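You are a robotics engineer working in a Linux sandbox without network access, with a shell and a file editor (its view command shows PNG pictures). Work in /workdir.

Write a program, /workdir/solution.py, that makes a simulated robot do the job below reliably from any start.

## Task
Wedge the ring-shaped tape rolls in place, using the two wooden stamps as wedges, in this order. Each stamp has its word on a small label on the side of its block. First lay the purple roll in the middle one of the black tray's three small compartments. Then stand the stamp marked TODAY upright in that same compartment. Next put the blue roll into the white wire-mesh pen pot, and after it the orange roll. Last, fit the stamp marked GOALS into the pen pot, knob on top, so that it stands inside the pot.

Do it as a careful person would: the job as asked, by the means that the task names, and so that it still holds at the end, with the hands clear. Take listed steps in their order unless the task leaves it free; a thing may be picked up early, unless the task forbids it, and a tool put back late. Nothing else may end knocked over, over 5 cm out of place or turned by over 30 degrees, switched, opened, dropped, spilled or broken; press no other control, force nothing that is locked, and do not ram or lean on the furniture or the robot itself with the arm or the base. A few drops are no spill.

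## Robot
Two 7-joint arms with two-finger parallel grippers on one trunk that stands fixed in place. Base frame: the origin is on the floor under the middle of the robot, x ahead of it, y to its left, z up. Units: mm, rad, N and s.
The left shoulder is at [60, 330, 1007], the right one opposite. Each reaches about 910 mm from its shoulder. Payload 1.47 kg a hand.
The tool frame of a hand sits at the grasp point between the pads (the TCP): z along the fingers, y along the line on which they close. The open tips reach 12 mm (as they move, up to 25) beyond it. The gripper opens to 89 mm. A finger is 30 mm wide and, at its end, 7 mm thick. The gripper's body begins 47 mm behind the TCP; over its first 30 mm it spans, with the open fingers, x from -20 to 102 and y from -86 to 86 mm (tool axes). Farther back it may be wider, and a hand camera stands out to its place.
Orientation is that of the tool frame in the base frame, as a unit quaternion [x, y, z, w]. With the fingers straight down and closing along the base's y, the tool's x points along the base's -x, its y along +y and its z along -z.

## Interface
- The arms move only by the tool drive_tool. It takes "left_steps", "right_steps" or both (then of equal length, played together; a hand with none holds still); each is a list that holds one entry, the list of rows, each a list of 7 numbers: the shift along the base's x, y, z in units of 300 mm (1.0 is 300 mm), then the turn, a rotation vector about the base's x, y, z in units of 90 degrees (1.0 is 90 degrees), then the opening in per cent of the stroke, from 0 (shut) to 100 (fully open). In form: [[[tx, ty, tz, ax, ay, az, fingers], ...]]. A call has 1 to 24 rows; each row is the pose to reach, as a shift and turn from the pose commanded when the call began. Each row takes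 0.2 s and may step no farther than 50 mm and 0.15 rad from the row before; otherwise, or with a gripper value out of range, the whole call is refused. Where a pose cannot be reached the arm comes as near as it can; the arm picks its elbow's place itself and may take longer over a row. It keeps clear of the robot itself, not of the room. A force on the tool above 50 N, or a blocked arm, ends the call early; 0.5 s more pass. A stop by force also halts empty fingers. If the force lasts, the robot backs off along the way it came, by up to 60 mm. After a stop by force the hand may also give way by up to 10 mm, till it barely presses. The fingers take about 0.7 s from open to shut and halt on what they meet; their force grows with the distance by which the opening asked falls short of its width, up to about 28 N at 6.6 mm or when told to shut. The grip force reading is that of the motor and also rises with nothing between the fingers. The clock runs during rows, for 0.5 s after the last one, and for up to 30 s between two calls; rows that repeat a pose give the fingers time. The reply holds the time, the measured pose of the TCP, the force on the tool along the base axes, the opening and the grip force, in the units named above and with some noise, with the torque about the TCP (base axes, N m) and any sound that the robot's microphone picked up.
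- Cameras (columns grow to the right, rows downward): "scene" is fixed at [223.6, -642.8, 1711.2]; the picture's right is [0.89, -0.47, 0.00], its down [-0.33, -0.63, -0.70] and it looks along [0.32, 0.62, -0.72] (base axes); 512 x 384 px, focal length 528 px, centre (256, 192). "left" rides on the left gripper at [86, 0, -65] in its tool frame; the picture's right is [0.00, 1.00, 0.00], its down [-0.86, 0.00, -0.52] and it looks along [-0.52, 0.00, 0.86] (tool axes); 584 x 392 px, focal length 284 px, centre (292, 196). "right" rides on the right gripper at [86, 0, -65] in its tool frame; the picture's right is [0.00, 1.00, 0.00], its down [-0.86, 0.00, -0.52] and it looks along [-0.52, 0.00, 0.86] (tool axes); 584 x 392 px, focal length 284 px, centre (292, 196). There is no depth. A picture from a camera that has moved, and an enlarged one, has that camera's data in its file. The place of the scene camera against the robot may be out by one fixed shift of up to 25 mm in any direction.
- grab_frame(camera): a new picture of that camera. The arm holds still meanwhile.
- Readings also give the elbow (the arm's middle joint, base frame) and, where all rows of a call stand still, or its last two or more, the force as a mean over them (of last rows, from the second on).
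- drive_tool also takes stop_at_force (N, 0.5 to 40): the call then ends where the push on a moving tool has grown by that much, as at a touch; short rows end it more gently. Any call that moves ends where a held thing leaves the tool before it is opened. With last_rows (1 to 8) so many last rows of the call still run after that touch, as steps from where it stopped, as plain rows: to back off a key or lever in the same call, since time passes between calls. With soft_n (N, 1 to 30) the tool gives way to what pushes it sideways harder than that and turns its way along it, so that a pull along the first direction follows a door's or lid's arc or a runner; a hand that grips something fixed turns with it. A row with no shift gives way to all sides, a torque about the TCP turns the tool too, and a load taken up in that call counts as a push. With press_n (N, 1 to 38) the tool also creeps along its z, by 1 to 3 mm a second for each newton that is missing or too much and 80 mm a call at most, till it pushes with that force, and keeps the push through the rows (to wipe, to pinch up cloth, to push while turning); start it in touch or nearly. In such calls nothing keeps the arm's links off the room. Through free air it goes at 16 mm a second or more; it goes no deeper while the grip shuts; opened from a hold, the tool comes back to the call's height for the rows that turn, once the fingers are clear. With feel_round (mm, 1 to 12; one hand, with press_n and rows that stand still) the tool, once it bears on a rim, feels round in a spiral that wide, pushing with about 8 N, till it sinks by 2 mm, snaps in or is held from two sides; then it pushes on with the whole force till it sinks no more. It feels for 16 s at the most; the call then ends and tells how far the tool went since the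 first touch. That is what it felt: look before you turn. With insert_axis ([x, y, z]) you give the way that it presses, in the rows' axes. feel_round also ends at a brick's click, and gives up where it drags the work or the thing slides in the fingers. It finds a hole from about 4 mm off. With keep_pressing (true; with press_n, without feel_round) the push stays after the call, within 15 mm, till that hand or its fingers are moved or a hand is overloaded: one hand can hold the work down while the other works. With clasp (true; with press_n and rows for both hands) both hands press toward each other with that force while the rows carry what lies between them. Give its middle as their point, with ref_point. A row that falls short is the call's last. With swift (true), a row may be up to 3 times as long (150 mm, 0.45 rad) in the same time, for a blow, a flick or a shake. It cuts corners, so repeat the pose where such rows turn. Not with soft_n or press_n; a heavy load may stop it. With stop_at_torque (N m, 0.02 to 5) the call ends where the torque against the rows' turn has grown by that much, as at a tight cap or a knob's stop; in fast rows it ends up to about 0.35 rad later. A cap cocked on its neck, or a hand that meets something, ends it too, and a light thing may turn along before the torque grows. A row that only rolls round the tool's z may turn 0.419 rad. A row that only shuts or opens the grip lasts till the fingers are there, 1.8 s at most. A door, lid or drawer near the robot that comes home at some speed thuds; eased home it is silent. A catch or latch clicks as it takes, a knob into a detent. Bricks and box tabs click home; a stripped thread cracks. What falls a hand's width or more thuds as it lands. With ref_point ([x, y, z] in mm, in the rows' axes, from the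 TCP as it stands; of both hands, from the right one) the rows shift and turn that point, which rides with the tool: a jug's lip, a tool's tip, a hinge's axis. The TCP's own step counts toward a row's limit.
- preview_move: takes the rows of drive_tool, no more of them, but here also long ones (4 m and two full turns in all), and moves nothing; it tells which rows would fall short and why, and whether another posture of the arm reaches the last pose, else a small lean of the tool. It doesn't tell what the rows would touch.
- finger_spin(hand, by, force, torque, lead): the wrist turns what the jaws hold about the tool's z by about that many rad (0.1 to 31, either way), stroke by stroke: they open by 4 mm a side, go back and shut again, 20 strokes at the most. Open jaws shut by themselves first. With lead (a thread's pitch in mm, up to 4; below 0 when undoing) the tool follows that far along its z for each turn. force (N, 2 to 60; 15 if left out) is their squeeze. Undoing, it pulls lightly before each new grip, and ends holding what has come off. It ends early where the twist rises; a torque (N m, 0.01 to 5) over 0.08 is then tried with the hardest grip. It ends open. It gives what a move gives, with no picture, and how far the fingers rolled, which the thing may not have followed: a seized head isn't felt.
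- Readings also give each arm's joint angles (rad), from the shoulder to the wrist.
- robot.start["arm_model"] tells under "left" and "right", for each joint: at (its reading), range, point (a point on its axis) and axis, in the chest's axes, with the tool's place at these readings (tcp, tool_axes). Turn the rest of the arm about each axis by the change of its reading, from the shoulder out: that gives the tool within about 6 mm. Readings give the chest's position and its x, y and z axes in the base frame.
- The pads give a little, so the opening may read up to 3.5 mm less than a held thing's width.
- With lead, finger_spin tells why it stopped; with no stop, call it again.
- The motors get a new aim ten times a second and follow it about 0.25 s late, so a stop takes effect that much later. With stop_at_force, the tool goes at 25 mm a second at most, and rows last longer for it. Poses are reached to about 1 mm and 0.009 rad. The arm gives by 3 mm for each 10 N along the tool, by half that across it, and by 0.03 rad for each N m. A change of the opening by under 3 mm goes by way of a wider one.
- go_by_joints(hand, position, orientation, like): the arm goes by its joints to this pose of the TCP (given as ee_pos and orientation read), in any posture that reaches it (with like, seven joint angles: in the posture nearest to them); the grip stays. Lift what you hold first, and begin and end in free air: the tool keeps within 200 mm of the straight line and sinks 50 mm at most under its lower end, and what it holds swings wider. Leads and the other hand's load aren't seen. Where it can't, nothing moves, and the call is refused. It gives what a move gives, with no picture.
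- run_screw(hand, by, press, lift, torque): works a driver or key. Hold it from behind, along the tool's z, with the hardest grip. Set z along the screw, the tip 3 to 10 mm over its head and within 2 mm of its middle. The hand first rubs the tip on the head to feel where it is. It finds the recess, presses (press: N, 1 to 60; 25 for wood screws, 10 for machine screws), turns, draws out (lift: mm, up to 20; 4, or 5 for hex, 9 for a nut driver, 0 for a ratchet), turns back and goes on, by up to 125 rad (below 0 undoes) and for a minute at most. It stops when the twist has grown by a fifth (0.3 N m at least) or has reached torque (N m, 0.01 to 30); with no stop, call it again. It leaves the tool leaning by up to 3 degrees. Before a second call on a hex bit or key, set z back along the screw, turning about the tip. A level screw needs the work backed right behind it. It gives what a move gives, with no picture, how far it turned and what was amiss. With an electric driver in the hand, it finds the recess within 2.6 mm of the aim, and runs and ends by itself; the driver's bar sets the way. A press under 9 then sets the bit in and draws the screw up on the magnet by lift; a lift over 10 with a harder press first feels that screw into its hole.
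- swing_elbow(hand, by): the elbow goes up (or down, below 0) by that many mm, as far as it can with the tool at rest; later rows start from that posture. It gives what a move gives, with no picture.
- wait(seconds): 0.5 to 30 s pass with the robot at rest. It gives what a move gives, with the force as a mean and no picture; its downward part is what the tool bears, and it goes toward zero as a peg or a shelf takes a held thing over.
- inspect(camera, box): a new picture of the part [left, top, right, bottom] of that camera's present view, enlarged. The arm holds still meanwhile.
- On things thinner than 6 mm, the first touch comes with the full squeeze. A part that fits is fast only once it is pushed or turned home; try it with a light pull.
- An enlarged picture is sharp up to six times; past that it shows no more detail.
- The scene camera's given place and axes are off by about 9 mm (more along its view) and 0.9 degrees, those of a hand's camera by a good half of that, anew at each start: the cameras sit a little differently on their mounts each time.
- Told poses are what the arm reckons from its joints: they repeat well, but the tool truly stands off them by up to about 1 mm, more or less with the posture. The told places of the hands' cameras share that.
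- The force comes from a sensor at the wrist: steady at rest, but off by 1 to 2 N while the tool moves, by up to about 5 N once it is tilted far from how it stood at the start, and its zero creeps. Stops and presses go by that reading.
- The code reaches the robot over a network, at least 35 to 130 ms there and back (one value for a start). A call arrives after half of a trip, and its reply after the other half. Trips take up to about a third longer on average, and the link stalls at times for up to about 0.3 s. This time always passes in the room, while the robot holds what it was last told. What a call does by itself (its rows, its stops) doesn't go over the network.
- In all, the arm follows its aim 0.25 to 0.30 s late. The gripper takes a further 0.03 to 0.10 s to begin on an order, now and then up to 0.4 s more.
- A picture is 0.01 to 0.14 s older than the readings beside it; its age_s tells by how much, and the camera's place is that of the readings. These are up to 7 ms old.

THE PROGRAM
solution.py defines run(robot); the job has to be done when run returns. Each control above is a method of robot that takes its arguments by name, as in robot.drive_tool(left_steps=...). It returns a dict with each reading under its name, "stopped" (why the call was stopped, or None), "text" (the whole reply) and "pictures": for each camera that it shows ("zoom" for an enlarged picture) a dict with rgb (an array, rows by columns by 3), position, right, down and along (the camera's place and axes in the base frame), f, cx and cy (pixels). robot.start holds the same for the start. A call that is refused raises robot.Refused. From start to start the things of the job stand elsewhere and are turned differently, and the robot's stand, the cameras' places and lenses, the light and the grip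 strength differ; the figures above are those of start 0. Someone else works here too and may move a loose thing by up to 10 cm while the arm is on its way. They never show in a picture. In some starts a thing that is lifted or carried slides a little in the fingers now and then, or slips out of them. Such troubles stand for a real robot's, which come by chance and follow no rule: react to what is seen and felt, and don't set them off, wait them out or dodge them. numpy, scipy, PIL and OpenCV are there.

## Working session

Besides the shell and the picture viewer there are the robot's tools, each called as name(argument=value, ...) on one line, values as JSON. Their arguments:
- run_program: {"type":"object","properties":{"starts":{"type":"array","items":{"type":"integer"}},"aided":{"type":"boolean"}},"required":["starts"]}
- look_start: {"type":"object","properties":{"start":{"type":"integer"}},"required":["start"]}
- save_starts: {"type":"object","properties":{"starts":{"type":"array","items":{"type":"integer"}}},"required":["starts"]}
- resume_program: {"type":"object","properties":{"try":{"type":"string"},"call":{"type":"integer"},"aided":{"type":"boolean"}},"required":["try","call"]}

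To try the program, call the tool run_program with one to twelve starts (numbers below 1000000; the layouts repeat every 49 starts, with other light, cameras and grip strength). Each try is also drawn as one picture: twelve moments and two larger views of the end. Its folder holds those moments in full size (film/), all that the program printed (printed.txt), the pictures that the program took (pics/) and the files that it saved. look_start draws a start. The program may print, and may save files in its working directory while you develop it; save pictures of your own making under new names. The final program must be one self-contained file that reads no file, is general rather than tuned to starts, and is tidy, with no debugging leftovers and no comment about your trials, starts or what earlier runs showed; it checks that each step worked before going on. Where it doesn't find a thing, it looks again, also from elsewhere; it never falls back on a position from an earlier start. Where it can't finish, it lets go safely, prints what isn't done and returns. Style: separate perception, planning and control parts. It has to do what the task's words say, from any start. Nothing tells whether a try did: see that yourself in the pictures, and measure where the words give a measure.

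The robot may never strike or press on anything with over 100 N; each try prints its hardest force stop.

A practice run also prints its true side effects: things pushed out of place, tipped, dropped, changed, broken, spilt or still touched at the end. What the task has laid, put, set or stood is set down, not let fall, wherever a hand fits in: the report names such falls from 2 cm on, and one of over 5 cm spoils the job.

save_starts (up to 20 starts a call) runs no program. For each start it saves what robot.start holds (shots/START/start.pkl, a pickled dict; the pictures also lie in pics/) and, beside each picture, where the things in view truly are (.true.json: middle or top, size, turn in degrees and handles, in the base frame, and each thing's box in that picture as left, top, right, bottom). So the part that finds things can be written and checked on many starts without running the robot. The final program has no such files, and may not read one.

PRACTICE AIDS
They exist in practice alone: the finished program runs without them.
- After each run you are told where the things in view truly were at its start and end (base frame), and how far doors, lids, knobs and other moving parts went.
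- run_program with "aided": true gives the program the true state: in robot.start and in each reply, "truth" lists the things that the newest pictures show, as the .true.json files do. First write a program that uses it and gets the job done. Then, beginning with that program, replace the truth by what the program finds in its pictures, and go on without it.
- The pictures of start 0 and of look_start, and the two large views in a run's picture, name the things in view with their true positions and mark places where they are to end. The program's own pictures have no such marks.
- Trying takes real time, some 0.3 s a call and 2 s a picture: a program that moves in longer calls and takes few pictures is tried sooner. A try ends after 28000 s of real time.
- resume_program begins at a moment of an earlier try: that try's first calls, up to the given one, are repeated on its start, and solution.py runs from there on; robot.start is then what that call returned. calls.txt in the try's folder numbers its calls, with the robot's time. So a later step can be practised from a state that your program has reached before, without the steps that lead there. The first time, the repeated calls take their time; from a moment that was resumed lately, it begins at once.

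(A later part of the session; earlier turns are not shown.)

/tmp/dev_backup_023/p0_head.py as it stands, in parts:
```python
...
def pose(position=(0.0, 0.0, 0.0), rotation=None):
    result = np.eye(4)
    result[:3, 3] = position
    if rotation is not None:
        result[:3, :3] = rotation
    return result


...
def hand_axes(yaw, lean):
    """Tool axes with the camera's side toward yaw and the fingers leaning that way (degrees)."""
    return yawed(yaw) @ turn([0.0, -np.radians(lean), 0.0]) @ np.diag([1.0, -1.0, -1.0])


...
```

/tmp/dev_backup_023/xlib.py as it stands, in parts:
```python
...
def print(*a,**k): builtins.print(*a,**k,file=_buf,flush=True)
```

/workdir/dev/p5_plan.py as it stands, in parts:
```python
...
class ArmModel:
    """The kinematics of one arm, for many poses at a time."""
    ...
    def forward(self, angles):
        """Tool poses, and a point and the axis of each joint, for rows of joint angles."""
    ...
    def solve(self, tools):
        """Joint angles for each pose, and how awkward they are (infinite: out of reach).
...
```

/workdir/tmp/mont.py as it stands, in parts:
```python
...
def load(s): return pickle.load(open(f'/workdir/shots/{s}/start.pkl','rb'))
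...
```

```bash
cd /workdir && cat dev/p0_head.py dev/p1_view.py dev/p2_shapes.py
```

```text
"""Wedge three tape rolls in place with two stamps.

The program has three parts: perception (cameras, models of the things and their
fitting), planning (reach, clearance, grasps, viewpoints) and control (motions,
skills and the job).  Lengths are in mm; a pose is a 4 x 4 matrix in the base frame.
"""
import itertools
from dataclasses import dataclass

import cv2
import numpy as np
from scipy import ndimage
from scipy.spatial import ConvexHull
from scipy.spatial.transform import Rotation

# ======================================================================================
# Shapes and poses
# ======================================================================================

HANDS = ("left", "right")
UP = np.array([0.0, 0.0, 1.0])
DESK_HEIGHT = 750.0                                  # usual height; it is measured anyway
DESK_AREA = ((180.0, -820.0), (1080.0, 760.0))       # the part of the room that is searched
FULL_OPENING = 88.9


def pose(position=(0.0, 0.0, 0.0), rotation=None):
    result = np.eye(4)
    result[:3, 3] = position
    if rotation is not None:
        result[:3, :3] = rotation
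    return result


def turn(rotation_vector):
    """Rotation matrix of a rotation vector (rad)."""
    return cv2.Rodrigues(np.asarray(rotation_vector, float))[0]


def turn_between(first, second):
    """Rotation vector that takes the first pose's axes to the second's."""
    return Rotation.from_matrix(second[:3, :3] @ first[:3, :3].T).as_rotvec()


def yawed(degrees):
    return turn(UP * np.radians(degrees))


def hand_axes(yaw, lean):
    """Tool axes with the camera's side toward yaw and the fingers leaning that way (degrees)."""
    return yawed(yaw) @ turn([0.0, -np.radians(lean), 0.0]) @ np.diag([1.0, -1.0, -1.0])


def inverse(frame):
    return pose(-frame[:3, :3].T @ frame[:3, 3], frame[:3, :3].T)


def apply(frame, points):
    return np.asarray(points, float) @ frame[:3, :3].T + frame[:3, 3]


def shifted(frames, shift):
    result = np.array(frames, float)
    result[..., :3, 3] += shift
    return result


def unit(vectors):
    return vectors / np.maximum(np.linalg.norm(vectors, axis=-1, keepdims=True), 1e-9)


def heading(vector):
    return float(np.degrees(np.arctan2(vector[1], vector[0])))


def wrapped(degrees, period=360.0):
    return (degrees + period / 2) % period - period / 2


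def tilt(frame):
    """Angle in degrees between a pose's z axis and the vertical."""
    return float(np.degrees(np.arccos(np.clip(frame[2, 2], -1.0, 1.0))))


def distance(first, second):
    """Level distance between two poses."""
    return float(np.linalg.norm(first[:2, 3] - second[:2, 3]))


def spun(frame, step=15.0):
    """A pose in all its turns about its own z axis."""
    return np.array([frame @ pose(rotation=yawed(yaw)) for yaw in np.arange(0.0, 360.0, step)])


def square_around(point, half):
    return point[:2] - half, point[:2] + half


def circle(radius, height, count):
    angles = np.linspace(0.0, 2 * np.pi, count, endpoint=False)
    return np.stack([radius * np.cos(angles), radius * np.sin(angles), np.full(count, height)], 1)


def box_corners(low, high):
    return np.array(list(itertools.product(*zip(low, high))), float)


def box_wires(low, high, spacing):
    """Points along the twelve edges of a box."""
    ticks = [np.linspace(a, b, int(np.ceil((b - a) / spacing)) + 1) for a, b in zip(low, high)]
    points = np.array(list(itertools.product(*ticks)))
    return points[((points == low) | (points == high)).sum(1) >= 2]


def fingertip(opening):
    """How far the tips reach beyond the TCP: the fingers swing forward as they close."""
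    return np.sqrt(55.0 ** 2 - (opening / 2 - 9.0) ** 2) - 29.9


def finger_boxes(opening):
    """Plate, taper, backing, knuckle and links of both fingers as (low, high) in the tool frame."""
    tip, pad = fingertip(opening), opening / 2
    parts = ((15.0, 0.0, 7.5, 0.0, 46.0), (8.5, 7.5, 10.5, 6.0, 12.0), (8.5, 7.5, 13.5, 12.0, 40.0),
             (13.0, 2.0, 20.0, 38.0, 56.0), (13.0, 0.0, 33.0, 52.0, 70.0), (8.0, 20.0, 46.0, 66.0, 100.0))
    return [((-half, min(side * (pad + near), side * (pad + far)), tip - back),
             (half, max(side * (pad + near), side * (pad + far)), tip - front))
            for side in (-1, 1) for half, near, far, front, back in parts]


# ======================================================================================
# Perception: pictures and cameras
# ======================================================================================

CHANNELS = np.array([[0.33, 0.34, 0.33], [1.3, -1.3, 0.0], [0.0, 1.3, -1.3]], np.float32)   # brightness, two hues


class Camera:
    """A hand camera: its told seat on the tool, the measured error of that, and its colour cast."""

    def __init__(self, picture, tool):
        axes = np.stack([picture["right"], picture["down"], picture["along"]], 1)
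        self.seat = inverse(tool) @ pose(picture["position"], Rotation.from_matrix(axes).as_matrix())
        self.size = np.array(np.shape(picture["rgb"])[1::-1])
        self.mount = np.eye(4)
        self.cast = np.zeros(3, np.float32)


class View:
    """One picture of a hand camera, with the pose and opening of that hand."""

    def __init__(self, picture, camera, tool, opening):
        self.camera, self.tool, self.opening, self.told = camera, tool, opening, tool @ camera.seat
        self.colour = cv2.GaussianBlur(np.asarray(picture["rgb"], np.float32) + 12.0, (0, 0), 0.7)
        self.glare = (self.colour.max(2) > 262.0).astype(np.uint8)   # overexposed: the hue is not to be trusted
        self.focal = float(picture["f"])
        self.centre = np.array([picture["cx"], picture["cy"]], float) - 0.5
        self.size = np.array(self.colour.shape[1::-1])
        self.align()

    def align(self):
        """Take over the camera's present mount, and mark the fingers as blocking the view."""
        frame = self.told @ self.camera.mount
        self.eye, self.axes = frame[:3, 3], frame[:3, :3]
        self.clear = np.ones(self.colour.shape[:2], np.uint8)
        for low, high in finger_boxes(self.opening):
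            self.clear[self.outline_mask(apply(self.tool, box_corners(np.subtract(low, 1.0), np.add(high, 1.0)))) > 0] = 0

    def outline_mask(self, points):
        """The pixels that the convex body spanned by these points covers."""
        mask = np.zeros(self.clear.shape, np.uint8)
        pixels = self.project(points)
        pixels = pixels[np.abs(pixels).max(1) < 2e4]
        if len(pixels) > 2:
            cv2.fillConvexPoly(mask, cv2.convexHull(np.round(pixels).astype(np.int32)), 1)
        return mask

    def silhouette(self, thing):
        return np.max([self.outline_mask(solid) for solid in thing.solids()], 0)

    def project(self, points):
        local = (np.asarray(points, float) - self.eye) @ self.axes
        depth = local[..., 2:]
        return np.where(depth > 5.0, self.centre + self.focal * local[..., :2] / np.maximum(depth, 5.0), -1e5)

    def sample(self, image, pixels, interpolation=cv2.INTER_LINEAR):
        """Values of an image at any array of pixels; zero outside the picture."""
        flat = pixels.reshape(-1, 2).astype(np.float32)
        padded = np.zeros((-(-max(len(flat), 1) // 1024) * 1024, 2), np.float32)
        padded[:len(flat)] = flat
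        values = cv2.remap(image, padded.reshape(-1, 1024, 2), None, interpolation)
        return values.reshape(len(padded), -1)[:len(flat)].reshape(pixels.shape[:-1] + image.shape[2:])

    def tints(self, pixels):
        """Log brightness and two log hues at these pixels, without the camera's cast."""
        return np.log(np.maximum(self.sample(self.colour, pixels), 12.0)) @ CHANNELS.T - self.camera.cast

    def all_tints(self):
        return self.tints(np.dstack(np.meshgrid(*map(np.arange, self.size))))

    def unblocked(self, pixels):
        inside = ((pixels >= 1) & (pixels <= self.size - 2)).all(-1)
        return inside & (self.sample(self.clear, pixels, cv2.INTER_NEAREST) > 0)

    def sees(self, points):
        return self.unblocked(self.project(points))

    def plan_view(self, grid, height):
        """Tints on a level plane as seen from straight above, and where they are known."""
        pixels = self.project(grid.points(height))
        return self.tints(pixels), self.unblocked(pixels)


class Grid:
    """Square cells over a level rectangle; rows run along x and columns along y."""

    def __init__(self, low, high, cell):
        self.low, self.cell = np.array(low, float), cell
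        self.shape = tuple(np.ceil((np.array(high) - self.low) / cell).astype(int) + 1)

    def place(self, index):
        return self.low + np.asarray(index) * self.cell

    def index(self, points):
        cells = np.round((np.asarray(points)[..., :2] - self.low) / self.cell).astype(int)
        return np.clip(cells[..., 0], 0, self.shape[0] - 1), np.clip(cells[..., 1], 0, self.shape[1] - 1)

    def points(self, height):
        places = self.place(np.moveaxis(np.indices(self.shape), 0, -1))
        return np.dstack([places, np.full(self.shape, height)])


# ======================================================================================
# Perception: models of the things
# ======================================================================================
# A model has its origin at the middle of its underside.  It offers
#   edges(eye)  rows of (point, tangent, cue); a signed cue is read along (line of sight x tangent)
#   pattern     level edges by which it is searched for, at each of its yaws
#   swatch      points that show its colour
#   solids      convex bodies that hide what lies behind them
#   prisms      upright bodies to keep clear of: (x, y, half x, half y, corner radius, wall, top)
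# Those that are carried, and so may fall, also offer
#   flesh       points spread through their coloured material
#   lying       their pose when they have toppled on a level floor
#   pinches()   other places to hold them than the usual one: (width, closing axes, points between the pads)

ANY_STEP, BRIGHT_LINE, DARK_INSIDE, GREY_INSIDE = range(4)
SOLID = np.inf                                       # the wall of a prism that is not hollow


def edge_rows(points, tangents, cue=ANY_STEP):
    return np.column_stack([points, np.broadcast_to(tangents, points.shape), np.full(len(points), cue)])


def line_edge(start, end, spacing, cue=ANY_STEP):
    start, end = np.array(start, float), np.array(end, float)
    count = max(2, int(np.linalg.norm(end - start) / spacing))
    return edge_rows(start + np.outer((np.arange(count) + 0.5) / count, end - start), unit(end - start), cue)


def circle_edge(radius, height, count):
    points = circle(radius, height, count)
    return edge_rows(points, unit(np.cross(UP, points)))


def rectangle_edge(half, height, corner, spacing, cue=ANY_STEP):
    """The four sides of a level rectangle without its corners."""
    (x, y), (u, v) = half, np.subtract(half, corner)
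    sides = (((-u, -y), (u, -y)), ((x, -v), (x, v)), ((u, y), (-u, y)), ((-x, v), (-x, -v)))
    return np.vstack([line_edge((*start, height), (*end, height), spacing, cue) for start, end in sides])


def facing(edges, eye):
    """Which points of an upright round wall are turned toward the eye."""
    return np.sum(edges[:, :2] * (eye[:2] - edges[:, :2]), 1) > 0


class Fingers:
    """The outline of both fingers, in the tool frame."""

    PLATE, BACKING, PAD, TIP = (14.6, 7.6), (7.5, 14.0), (15.2, 0.1, -0.4), -1.05

    def __init__(self, opening):
        tip, pad, rows = fingertip(opening) + self.TIP, opening / 2, []
        (plate_x, plate_y), (back_x, back_y), (pad_x, pad_y, pad_z) = self.PLATE, self.BACKING, self.PAD
        lines = (((back_x, back_y, -36), (back_x, back_y, -18)), ((plate_x, plate_y, -12), (plate_x, plate_y, -3)),
                 ((plate_x, plate_y - 1, 0), (plate_x, 3, 0)), ((10, pad_y, -pad_z), (-10, pad_y, -pad_z)),
                 ((-pad_x, pad_y, -7), (-pad_x, pad_y, -34)))
        for side in (-1, 1):
            for ends in lines:
                start, end = (np.add(ends, [0, pad, tip]) * [1, side, 1])[::side]
                rows.append(line_edge(start, end, 1.0 if abs(start[1] - end[1]) > 0 else 2.0, DARK_INSIDE))
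        self.rows = np.vstack(rows)

    def edges(self, eye):
        return self.rows


class Roll:
    """A tape roll on a white core."""

    RADIUS, CORE = 21.0, 15.3

    def __init__(self, height):
        self.height, self.width = height, 2 * self.RADIUS
        self.middle = UP * height / 2
        self.pattern = np.vstack([circle_edge(self.RADIUS, height, 64), circle_edge(self.CORE, height, 64)])
        self.yaws = (0.0,)
        self.lying = pose((0.0, height / 2, self.RADIUS), turn([np.pi / 2, 0.0, 0.0]))
        self.flesh = np.vstack([circle(19.3, z, 16) for z in (1.5, height - 1.5)])
        self.swatch = circle(18.9, height, 24)
        self.solids = [np.vstack([circle(self.RADIUS, z, 16) for z in (0.0, height)])]
        self.prisms = [(0.0, 0.0, 0.0, 0.0, self.RADIUS, SOLID, height)]

    def edges(self, eye):
        near, far = (self.height, 0.0) if eye[2] > self.height / 2 else (0.0, self.height)
        foot = circle_edge(self.RADIUS, far, 40)
        return np.vstack([circle_edge(self.RADIUS, near, 40), circle_edge(self.CORE, near, 32), foot[facing(foot, eye)]])

    def pinches(self, upward):
        return [(self.height, [UP], [self.middle + 15.0 * unit(upward * [1.0, 1.0, 0.0])])]


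class Pot:
    """The wire-mesh pen pot."""

    RADIUS, INNER, HEIGHT, FLOOR = 41.0, 35.5, 98.4, 4.0
    RIM, RIM_HEIGHT, RIM_WIRE, FOOT = 39.5, 96.9, 1.45, 40.4

    def __init__(self):
        self.middle = UP * self.HEIGHT / 2
        self.pattern, self.yaws = circle_edge(self.RIM, self.RIM_HEIGHT, 128), (0.0,)
        self.swatch = circle(self.RIM, self.RIM_HEIGHT, 24)
        self.solids = [np.vstack([circle(self.RADIUS, z, 24) for z in (0.0, self.HEIGHT)])]
        self.prisms = [(0.0, 0.0, 0.0, 0.0, self.RADIUS, self.RADIUS - self.INNER, self.HEIGHT)]

    def edges(self, eye):
        rim, foot = circle_edge(self.RIM, self.RIM_HEIGHT, 60), circle_edge(self.FOOT, 0.5, 48)
        across = self.RIM_WIRE * unit(np.cross(rim[:, :3] - eye, rim[:, 3:6]))
        return np.vstack([edge_rows(rim[:, :3] + side * across, rim[:, 3:6]) for side in (-1, 1)]
                         + [foot[facing(foot, eye)]])


class Tray:
    """The tray: two long compartments and, along its -y side, three small ones."""

    HALF, HEIGHT, FLOOR, LIP, OUTER_WALL = (150.0, 120.0), 35.0, 4.0, 33.0, 9.2
    LONG_WALLS, CROSS_WALL, WALL_HEIGHT, HALF_WALL = (-35.1, 42.5), 47.0, 30.8, 1.25
    CELL = np.array([0.0, -73.6, FLOOR])             # middle of the middle small compartment
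    CELL_END = CROSS_WALL - HALF_WALL                # from there to either of its ends
    MIDDLES = np.array([(-94.5, -73.6), (0.0, -73.6), (94.5, -73.6), (0.0, 3.7), (0.0, 77.3)])     # of all compartments

    def __init__(self):
        (x, y), z = self.HALF, self.WALL_HEIGHT
        self.middle = UP * self.HEIGHT / 2
        self.pattern = np.vstack(
            [rectangle_edge(self.HALF, self.LIP, 14.0, 8.0, GREY_INSIDE)]
            + [line_edge((14 - x, at, z), (x - 14, at, z), 6.0, BRIGHT_LINE) for at in self.LONG_WALLS]
            + [line_edge((at, self.LONG_WALLS[0] - 5, z), (at, 14 - y, z), 2.5, BRIGHT_LINE)
               for at in (-self.CROSS_WALL, self.CROSS_WALL)])
        self.yaws = np.arange(0.0, 360.0, 3.0)
        self.swatch = circle(90.0, 20.0, 24)
        self.solids = [box_corners((-x, -y, 0.0), (x, y, self.HEIGHT))]
        self.prisms = ([(0.0, 0.0, x, y, 0.0, self.OUTER_WALL, self.HEIGHT), (0.0, 0.0, x, y, 0.0, SOLID, self.FLOOR)]
                       + [(0.0, at, x, self.HALF_WALL, 0.0, SOLID, z) for at in self.LONG_WALLS]
                       + [(at, self.CELL[1], self.HALF_WALL, 38.0, 0.0, SOLID, z)
                          for at in (-self.CROSS_WALL, self.CROSS_WALL)])

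    def edges(self, eye):
        return self.pattern


class Stamp:
    """A wooden stamp: a block with a pear-shaped knob."""

    HALF = np.array([31.0, 15.2])
    FOOT, SHOULDER, HEIGHT = 3.0, 16.0, 78.0         # the block lies between foot and shoulder
    KNOB, KNOB_RADIUS = 60.8, 15.9
    NECK, NECK_RADIUS = 32.0, 8.0

    def __init__(self):
        self.height, self.width = self.HEIGHT, 31.0
        self.middle = UP * self.KNOB
        heights = np.linspace(self.SHOULDER, self.KNOB, 9)
        self.balls = np.column_stack([heights, np.interp(heights, (self.NECK, self.KNOB),
                                                         (self.NECK_RADIUS, self.KNOB_RADIUS))])
        self.pattern = rectangle_edge(self.HALF, self.SHOULDER, 1.5, 1.5)
        self.yaws = np.arange(0.0, 180.0, 7.5)
        self.lying = pose((0.0, 35.0, self.HALF[1]), turn([np.pi / 2, 0.0, 0.0]))
        self.flesh = np.vstack([box_wires((-28.5, -13.0, 5.0), (28.5, 13.0, 14.0), 30.0), circle(5.0, self.NECK, 3),
                                circle(13.5, self.KNOB, 8), circle(6.0, self.KNOB + 12.0, 4)])
        self.swatch = np.vstack([circle(7.0, self.KNOB, 12), circle(2.0, 40.0, 4),
                                 box_corners((-26, -9, self.SHOULDER), (26, 9, self.SHOULDER))])
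        head = [circle(self.KNOB_RADIUS * np.cos(a), self.KNOB + self.KNOB_RADIUS * np.sin(a), 12)
                for a in np.radians((-30, 0, 35, 70))]
        self.solids = [box_corners((*-self.HALF, 0.0), (*self.HALF, self.SHOULDER)),
                       np.vstack(head + [circle(self.NECK_RADIUS, self.NECK, 12)]),
                       np.vstack([circle(self.NECK_RADIUS, z, 12) for z in (self.SHOULDER, self.NECK)])]
        self.prisms = [(0.0, 0.0, *self.HALF, 0.0, SOLID, self.SHOULDER),
                       (0.0, 0.0, 0.0, 0.0, self.KNOB_RADIUS, SOLID, self.HEIGHT)]

    def edges(self, eye):
        block = self.block_edges(eye)
        sight = unit(eye - block[:, :3])
        to_ball = np.outer(self.balls[:, 0], UP) - block[:, None, :3]
        along = np.maximum(np.einsum("nbi,ni->nb", to_ball, sight), 0.0)
        gap = np.linalg.norm(to_ball - along[..., None] * sight[:, None], axis=2)
        return np.vstack([block[(gap > self.balls[:, 1] + 1.0).all(1)], self.knob_edge(eye)])

    def block_edges(self, eye):
        """The block's edges that part a face turned to the eye from one turned away."""
        low, high = np.array([*-self.HALF, self.FOOT]), np.array([*self.HALF, self.SHOULDER])
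        bounds, seen, rows = (low, high), (eye < low, eye > high), [np.zeros((0, 7))]
        for axis, first, second in itertools.product(range(3), (0, 1), (0, 1)):
            i, j = (axis + 1) % 3, (axis + 2) % 3
            if seen[first][i] != seen[second][j]:
                start, end = low + 2.5, high - 2.5
                start[i] = end[i] = bounds[first][i] + (0.3 - 0.6 * first)
                start[j] = end[j] = bounds[second][j] + (0.3 - 0.6 * second)
                rows.append(line_edge(start, end, 2.5))
        return np.vstack(rows)

    def knob_edge(self, eye):
        """The outline of the knob's round head."""
        to_eye = eye - self.middle
        ratio, sight = self.KNOB_RADIUS / np.linalg.norm(to_eye), unit(to_eye)
        first = unit(np.cross(sight, np.eye(3)[np.argmin(np.abs(sight))]))
        around = circle(1.0, 0.0, 40) @ np.array([first, np.cross(sight, first), sight])
        normals = around * np.sqrt(max(1 - ratio ** 2, 0.0)) + sight * ratio
        rows = edge_rows(self.middle + self.KNOB_RADIUS * normals, np.cross(sight, around))
        return rows[normals[:, 2] > -0.25]

    def pinches(self, upward):
        """The knob from any side, and the block across its width, its length or its thickness."""
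        (x, y), z = self.HALF, (self.FOOT + self.SHOULDER) / 2
        level = unit(np.cross(upward, UP))
        return [(self.width, circle(1.0, 0.0, 24)[:12] @ [level, np.cross(upward, level), upward], [self.middle]),
                (2 * y, [(0, 1, 0)], [(along, 0, z) for along in (5 - x, 0, x - 5)]),
                (2 * x, [(1, 0, 0)], [(0, across, z) for across in (5 - y, 0, y - 5)]),
                (self.SHOULDER, [UP], [(along, across, self.SHOULDER / 2) for along in (-22, 0, 22) for across in (-y, y)])]


SHAPES = {"tray": Tray(), "pot": Pot(), "purple": Roll(20.0), "blue": Roll(15.0), "orange": Roll(10.0),
          "stamp": Stamp()}


@dataclass(eq=False)
class Thing:
    kind: str
    pose: np.ndarray

    @property
    def shape(self):
        return SHAPES[self.kind]

    @property
    def middle(self):
        return apply(self.pose, self.shape.middle)

    @property
    def lowest(self):
        return np.vstack(self.solids())[:, 2].min()

    def solids(self):
        return [apply(self.pose, solid) for solid in self.shape.solids]

    def gaps(self, points):
        """About how far points are outside the thing; negative inside it."""
        sides = [ConvexHull(solid).equations for solid in self.solids()]
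        return np.min([(points @ planes[:, :3].T + planes[:, 3]).max(-1) for planes in sides], 0)

    def guises(self):
        """The poses that the thing can equally be said to have."""
        if not isinstance(self.shape, Roll):
            return self.pose[None]
        flipped = self.pose @ pose(UP * self.shape.height, turn([np.pi, 0.0, 0.0]))
        return np.concatenate([spun(frame) for frame in (self.pose, flipped) if tilt(frame) < 120.0])
```

```bash
cd /workdir && cat > tmp/w20.py <<'EOF'
import sys; sys.path.insert(0,'/workdir/dev')
from data import *
st=pickle.load(open('/workdir/shots/18/start.pkl','rb'))
m=ArmModel(st,'right'); print(m.shoulder)
for p,y,l in (((619.8,254.2,926.8),46,28),((622.6,255.5,929.6),44,28),((622.6,255.5,835),44,28),((622.6,255.5,929.6),44,36),((622.6,255.5,929.6),44,26.5),((622.6,258.5,932.6),44,27)):
    T=pose(p,hand_axes(y,l)); a,e=m.solve(T[None]); pts=m.forward(a)[1]
    print(p,y,l,e,np.linalg.norm(pts[0,5]-m.shoulder))
EOF
python3 tmp/w20.py; grep -h "put_aside" runs/02[134]_start*/log.txt | wc -l; grep -c "put_aside" runs/02[0134]_start*/log.txt | grep -v ":0"
```

```text
[  59.83 -330.01 1007.  ]
(619.8, 254.2, 926.8) 46 28 [0.97] 634.6013776701192
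(622.6, 255.5, 929.6) 44 28 [1.21] 637.9783737106383
(622.6, 255.5, 835) 44 28 [0.66] 629.3775131586336
(622.6, 255.5, 929.6) 44 36 [0.04] 610.6978668655227
(622.6, 255.5, 929.6) 44 26.5 [1.65] 643.5309690541962
(622.6, 258.5, 932.6) 44 27 [1.72] 644.3225402942174
8
runs/020_start12/log.txt:1
runs/020_start24/log.txt:1
runs/021_start30/log.txt:1
runs/021_start34/log.txt:1
runs/021_start35/log.txt:1
runs/021_start37/log.txt:1
runs/023_start53/log.txt:1
runs/023_start86/log.txt:1
runs/024_start67/log.txt:2
```

```bash
cd /workdir && for r in 020_start12 020_start24 021_start30 021_start34 021_start35 021_start37 023_start53 023_start86; do echo == $r; grep -B5 -A1 "> put_aside" runs/$r/log.txt | cut -c1-200; grep -A12 "> put_aside" runs/$r/log.txt | grep "< line_up" | cut -c1-120; done
```

```text
== 020_start12
 125.8 c57    > line_up right RollInCell
 129.1 c58      . drive r 11  [710.8 44.1 837.5 y25 l20 r0] w 41.5 F [0.0, -0.7, -0.7] q 0.5 0.9 0.0 1.2 -0.1 0.7 0.1  
 129.1 c59      VIEW 19
 129.1 c59      = fit_held purple[712.7 44.7 797.1 y25.4 t0.1] V -> ([712.0 44.6 797.1 y25.4 t0.3],0.86) s0.86 d[-0.7 -0.2 -0.3  0.1  0.3  0. ] ERR [-0.1 -1.4 -0.9] 
 129.1 c59      = track tray (V) -> True [700.3 -29.2 749.4 y159.9 t0.0] s0.81 ERR [-0.4 -0.1 -0.6] yaw -0.1 
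 129.1 c59    > put_aside right
 129.1 c59      > line_up right OnDesk
 132.5 c61      < line_up  -> [650.0 -200.0 749.4 y45.0 t0.0]  
== 020_start24
 268.9 c142     . drive r 23  [757.2 -118.6 885.3 y4 l36 r0] w 30.9 F [0.2, -0.2, -0.1] q -0.4 0.9 1.0 1.5 -1.4 0.7 1.1  
 272.7 c143     . drive r 12  [717.2 189.5 935.9 y45 l36 r1] w 30.9 F [0.3, -0.4, -0.4] q 0.3 1.3 1.1 0.7 -1.2 0.9 0.2  
 272.7 c144     VIEW 48
 272.7 c144     = fit_held stamp[721.2 192.5 860.3 y-105.0 t0.2] V -> ([721.2 192.8 861.4 y-105.4 t1.6],0.76) s0.76 d[-0.6 -0.1 -1.8 -0.1  1.6  0.4] ERR [ 0.4 -0.9  0.4] yaw -0.4 
 272.7 c144     = track pot (V) -> True [722.4 193.2 750.0 y-0.0 t0.0] s0.72 ERR [ 0.4 -0.8  0.2] 
 272.7 c144   > put_aside right
 272.7 c144     > line_up right OnDesk
 278.4 c146     < line_up  -> [680.0 -250.0 750.1 y-105.0 t0.0]  
== 021_start30
  74.0 c33      . drive l 2  [642.4 -229.0 787.4 y-45 l28 r0] w 42.0 F [1.2, 0.3, 0.5] q 0.5 1.2 0.5 0.9 -0.7 0.6 0.3  
  75.3 c34      . drive l 3  [641.1 -229.5 810.3 y-45 l28 r-0] w 42.0 F [1.1, 0.4, -0.2] q 0.5 1.2 0.5 0.9 -0.7 0.7 0.3  
  75.3 c35      VIEW 13
  75.3 c35      = fit_held purple[643.6 -231.9 772.2 y-45.0 t0.4] V -> ([643.6 -231.9 772.2 y-45.0 t0.4],0.84) s0.84 d[0. 0. 0. 0. 0. 0.] ERR [0.6 0.1 0.2] 
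  75.3 c35    > line_up left RollInCell
  75.3 c35    > put_aside left
  75.3 c35      > line_up left OnDesk
  78.3 c37      < line_up  -> [540.0 -70.0 749.3 y0.0 t0.0]  
== 021_start34
 255.5 c125   > line_up right StampInPot
 264.5 c126     . drive r 19  [768.4 24.6 926.6 y30 l31 r1] w 30.5 F [0.1, -0.1, -0.1] q -2.2 -1.0 2.2 1.1 1.0 0.9 -0.5  
 264.5 c127     VIEW 37
 264.5 c127     = fit_held stamp[771.7 26.1 859.9 y29.9 t0.5] V -> ([767.6 23.2 859.6 y28.1 t6.0],0.76) s0.76 d[-9.7  0.1 -5.  -1.2  5.5  1.5] ERR [-2.2 -0.5 -4.7] yaw 1.1 cpu 1.1
 264.5 c127     = track pot (V) -> True [771.2 26.5 749.3 y-0.0 t0.0] s0.79 ERR [-0.8 -0.5 -0.5] 
 264.5 c127   > put_aside right
 264.5 c127     > line_up right OnDesk
 270.9 c131     < line_up  -> [690.0 -240.0 749.3 y30.0 t0.0]  
== 021_start35
 264.1 c128     . drive l 23  [738.5 193.7 883.6 y-47 l37 r-1] w 30.4 F [0.3, 0.1, -0.5] q -0.7 0.9 1.1 1.7 -0.7 0.5 -0.4  
 267.0 c129     . drive l 11  [579.0 370.0 933.6 y-45 l37 r-0] w 30.4 F [0.1, 0.2, -0.6] q -1.7 0.9 1.6 2.3 -0.6 0.5 -0.6  
 267.0 c130     VIEW 39
 267.0 c130     = fit_held stamp[583.5 365.6 859.6 y-14.8 t0.4] V -> ([582.6 366.2 861.4 y-14.5 t3.5],0.73) s0.73 d[-2.4  0.1 -4.   0.1  3.1 -0.3] ERR [-0.9 -0.  -0.7] yaw -0.5 
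 267.0 c130     = track pot (V) -> True [583.7 366.7 749.9 y-0.0 t0.0] s0.77 ERR [-0.3 -0.3  0.1] 
 267.0 c130   > put_aside left
 267.0 c130     > line_up left OnDesk
 270.5 c134     < line_up  -> [660.0 290.0 749.9 y-15.0 t0.0]  
== 021_start37
 214.6 c113     . drive r 23  [768.2 -13.1 915.4 y9 l28 r-0] w 30.4 F [-0.2, 0.2, 0.2] q -0.0 1.0 0.8 1.1 -1.0 0.9 0.7  
 216.7 c114     . drive r 7  [679.6 160.7 927.2 y30 l28 r-0] w 30.4 F [0.2, 0.2, 0.4] q 0.3 1.1 0.9 1.0 -1.0 1.0 0.6  
 216.7 c115     VIEW 36
 216.7 c115     = fit_held stamp[680.9 161.8 860.9 y150.2 t0.2] V -> ([680.8 161.9 862.6 y150.0 t1.7],0.73) s0.73 d[-0.9  0.1 -2.4  0.1  1.8  0.3] ERR [-0.1  0.1  0.6] yaw 1.0 
 216.7 c115     = track pot (V) -> True [681.9 161.9 749.8 y0.0 t0.0] s0.76 ERR [-0.1 -0.1 -0. ] 
 216.7 c115   > put_aside right
 216.7 c115     > line_up right OnDesk
 222.5 c117     < line_up  -> [670.0 -300.0 749.8 y165.0 t0.0]  
== 023_start53
  81.0 c33      . drive r 2  [796.0 -80.8 789.6 y-15 l28 r-0] w 41.6 F [0.3, -0.1, -0.2] q 0.2 1.1 0.4 1.0 -0.9 0.8 1.1  
  82.2 c34      . drive r 3  [795.3 -79.0 811.9 y-15 l28 r0] w 41.6 F [0.0, -0.2, -0.4] q 0.2 1.1 0.4 1.0 -0.9 0.8 1.1  
  82.2 c35      VIEW 13
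  82.2 c35      = fit_held purple[798.0 -79.8 773.4 y-15.5 t0.6] V -> ([798.0 -79.8 773.4 y-15.5 t0.6],0.87) s0.87 d[0. 0. 0. 0. 0. 0.] ERR [0.2 0.3 1.4] 
  82.2 c35    > line_up right RollInCell
  82.2 c35    > put_aside right
  82.2 c35      > line_up right OnDesk
  85.0 c37      < line_up  -> [680.0 -230.0 751.1 y-30.0 t0.0]  
== 023_start86
 222.5 c113     . drive r 23  [778.8 -42.6 896.8 y6 l29 r-0] w 30.4 F [-0.3, 0.4, -0.8] q 0.0 0.9 0.6 1.2 -0.9 0.8 0.7  
 224.8 c114     . drive r 8  [678.3 159.0 929.7 y30 l29 r-0] w 30.4 F [-0.2, -0.1, -0.9] q 0.3 1.0 0.7 1.0 -0.9 0.8 0.5  
 224.8 c115     VIEW 34
 224.8 c115     = fit_held stamp[681.0 160.6 860.3 y150.1 t0.1] V -> ([680.7 159.7 861.4 y149.6 t1.6],0.82) s0.82 d[-1.4  0.1 -2.1 -0.6  1.4  0.2] ERR [-0.4 -1.5  1.4] yaw -0.4 
 224.8 c115     = track pot (V) -> True [681.6 161.3 749.4 y-0.0 t0.0] s0.71 ERR [-0.4 -0.7 -0.4] 
 224.8 c115   > put_aside right
 224.8 c115     > line_up right OnDesk
 231.2 c118     < line_up  -> [680.0 -310.0 749.4 y165.0 t0.0]  
```

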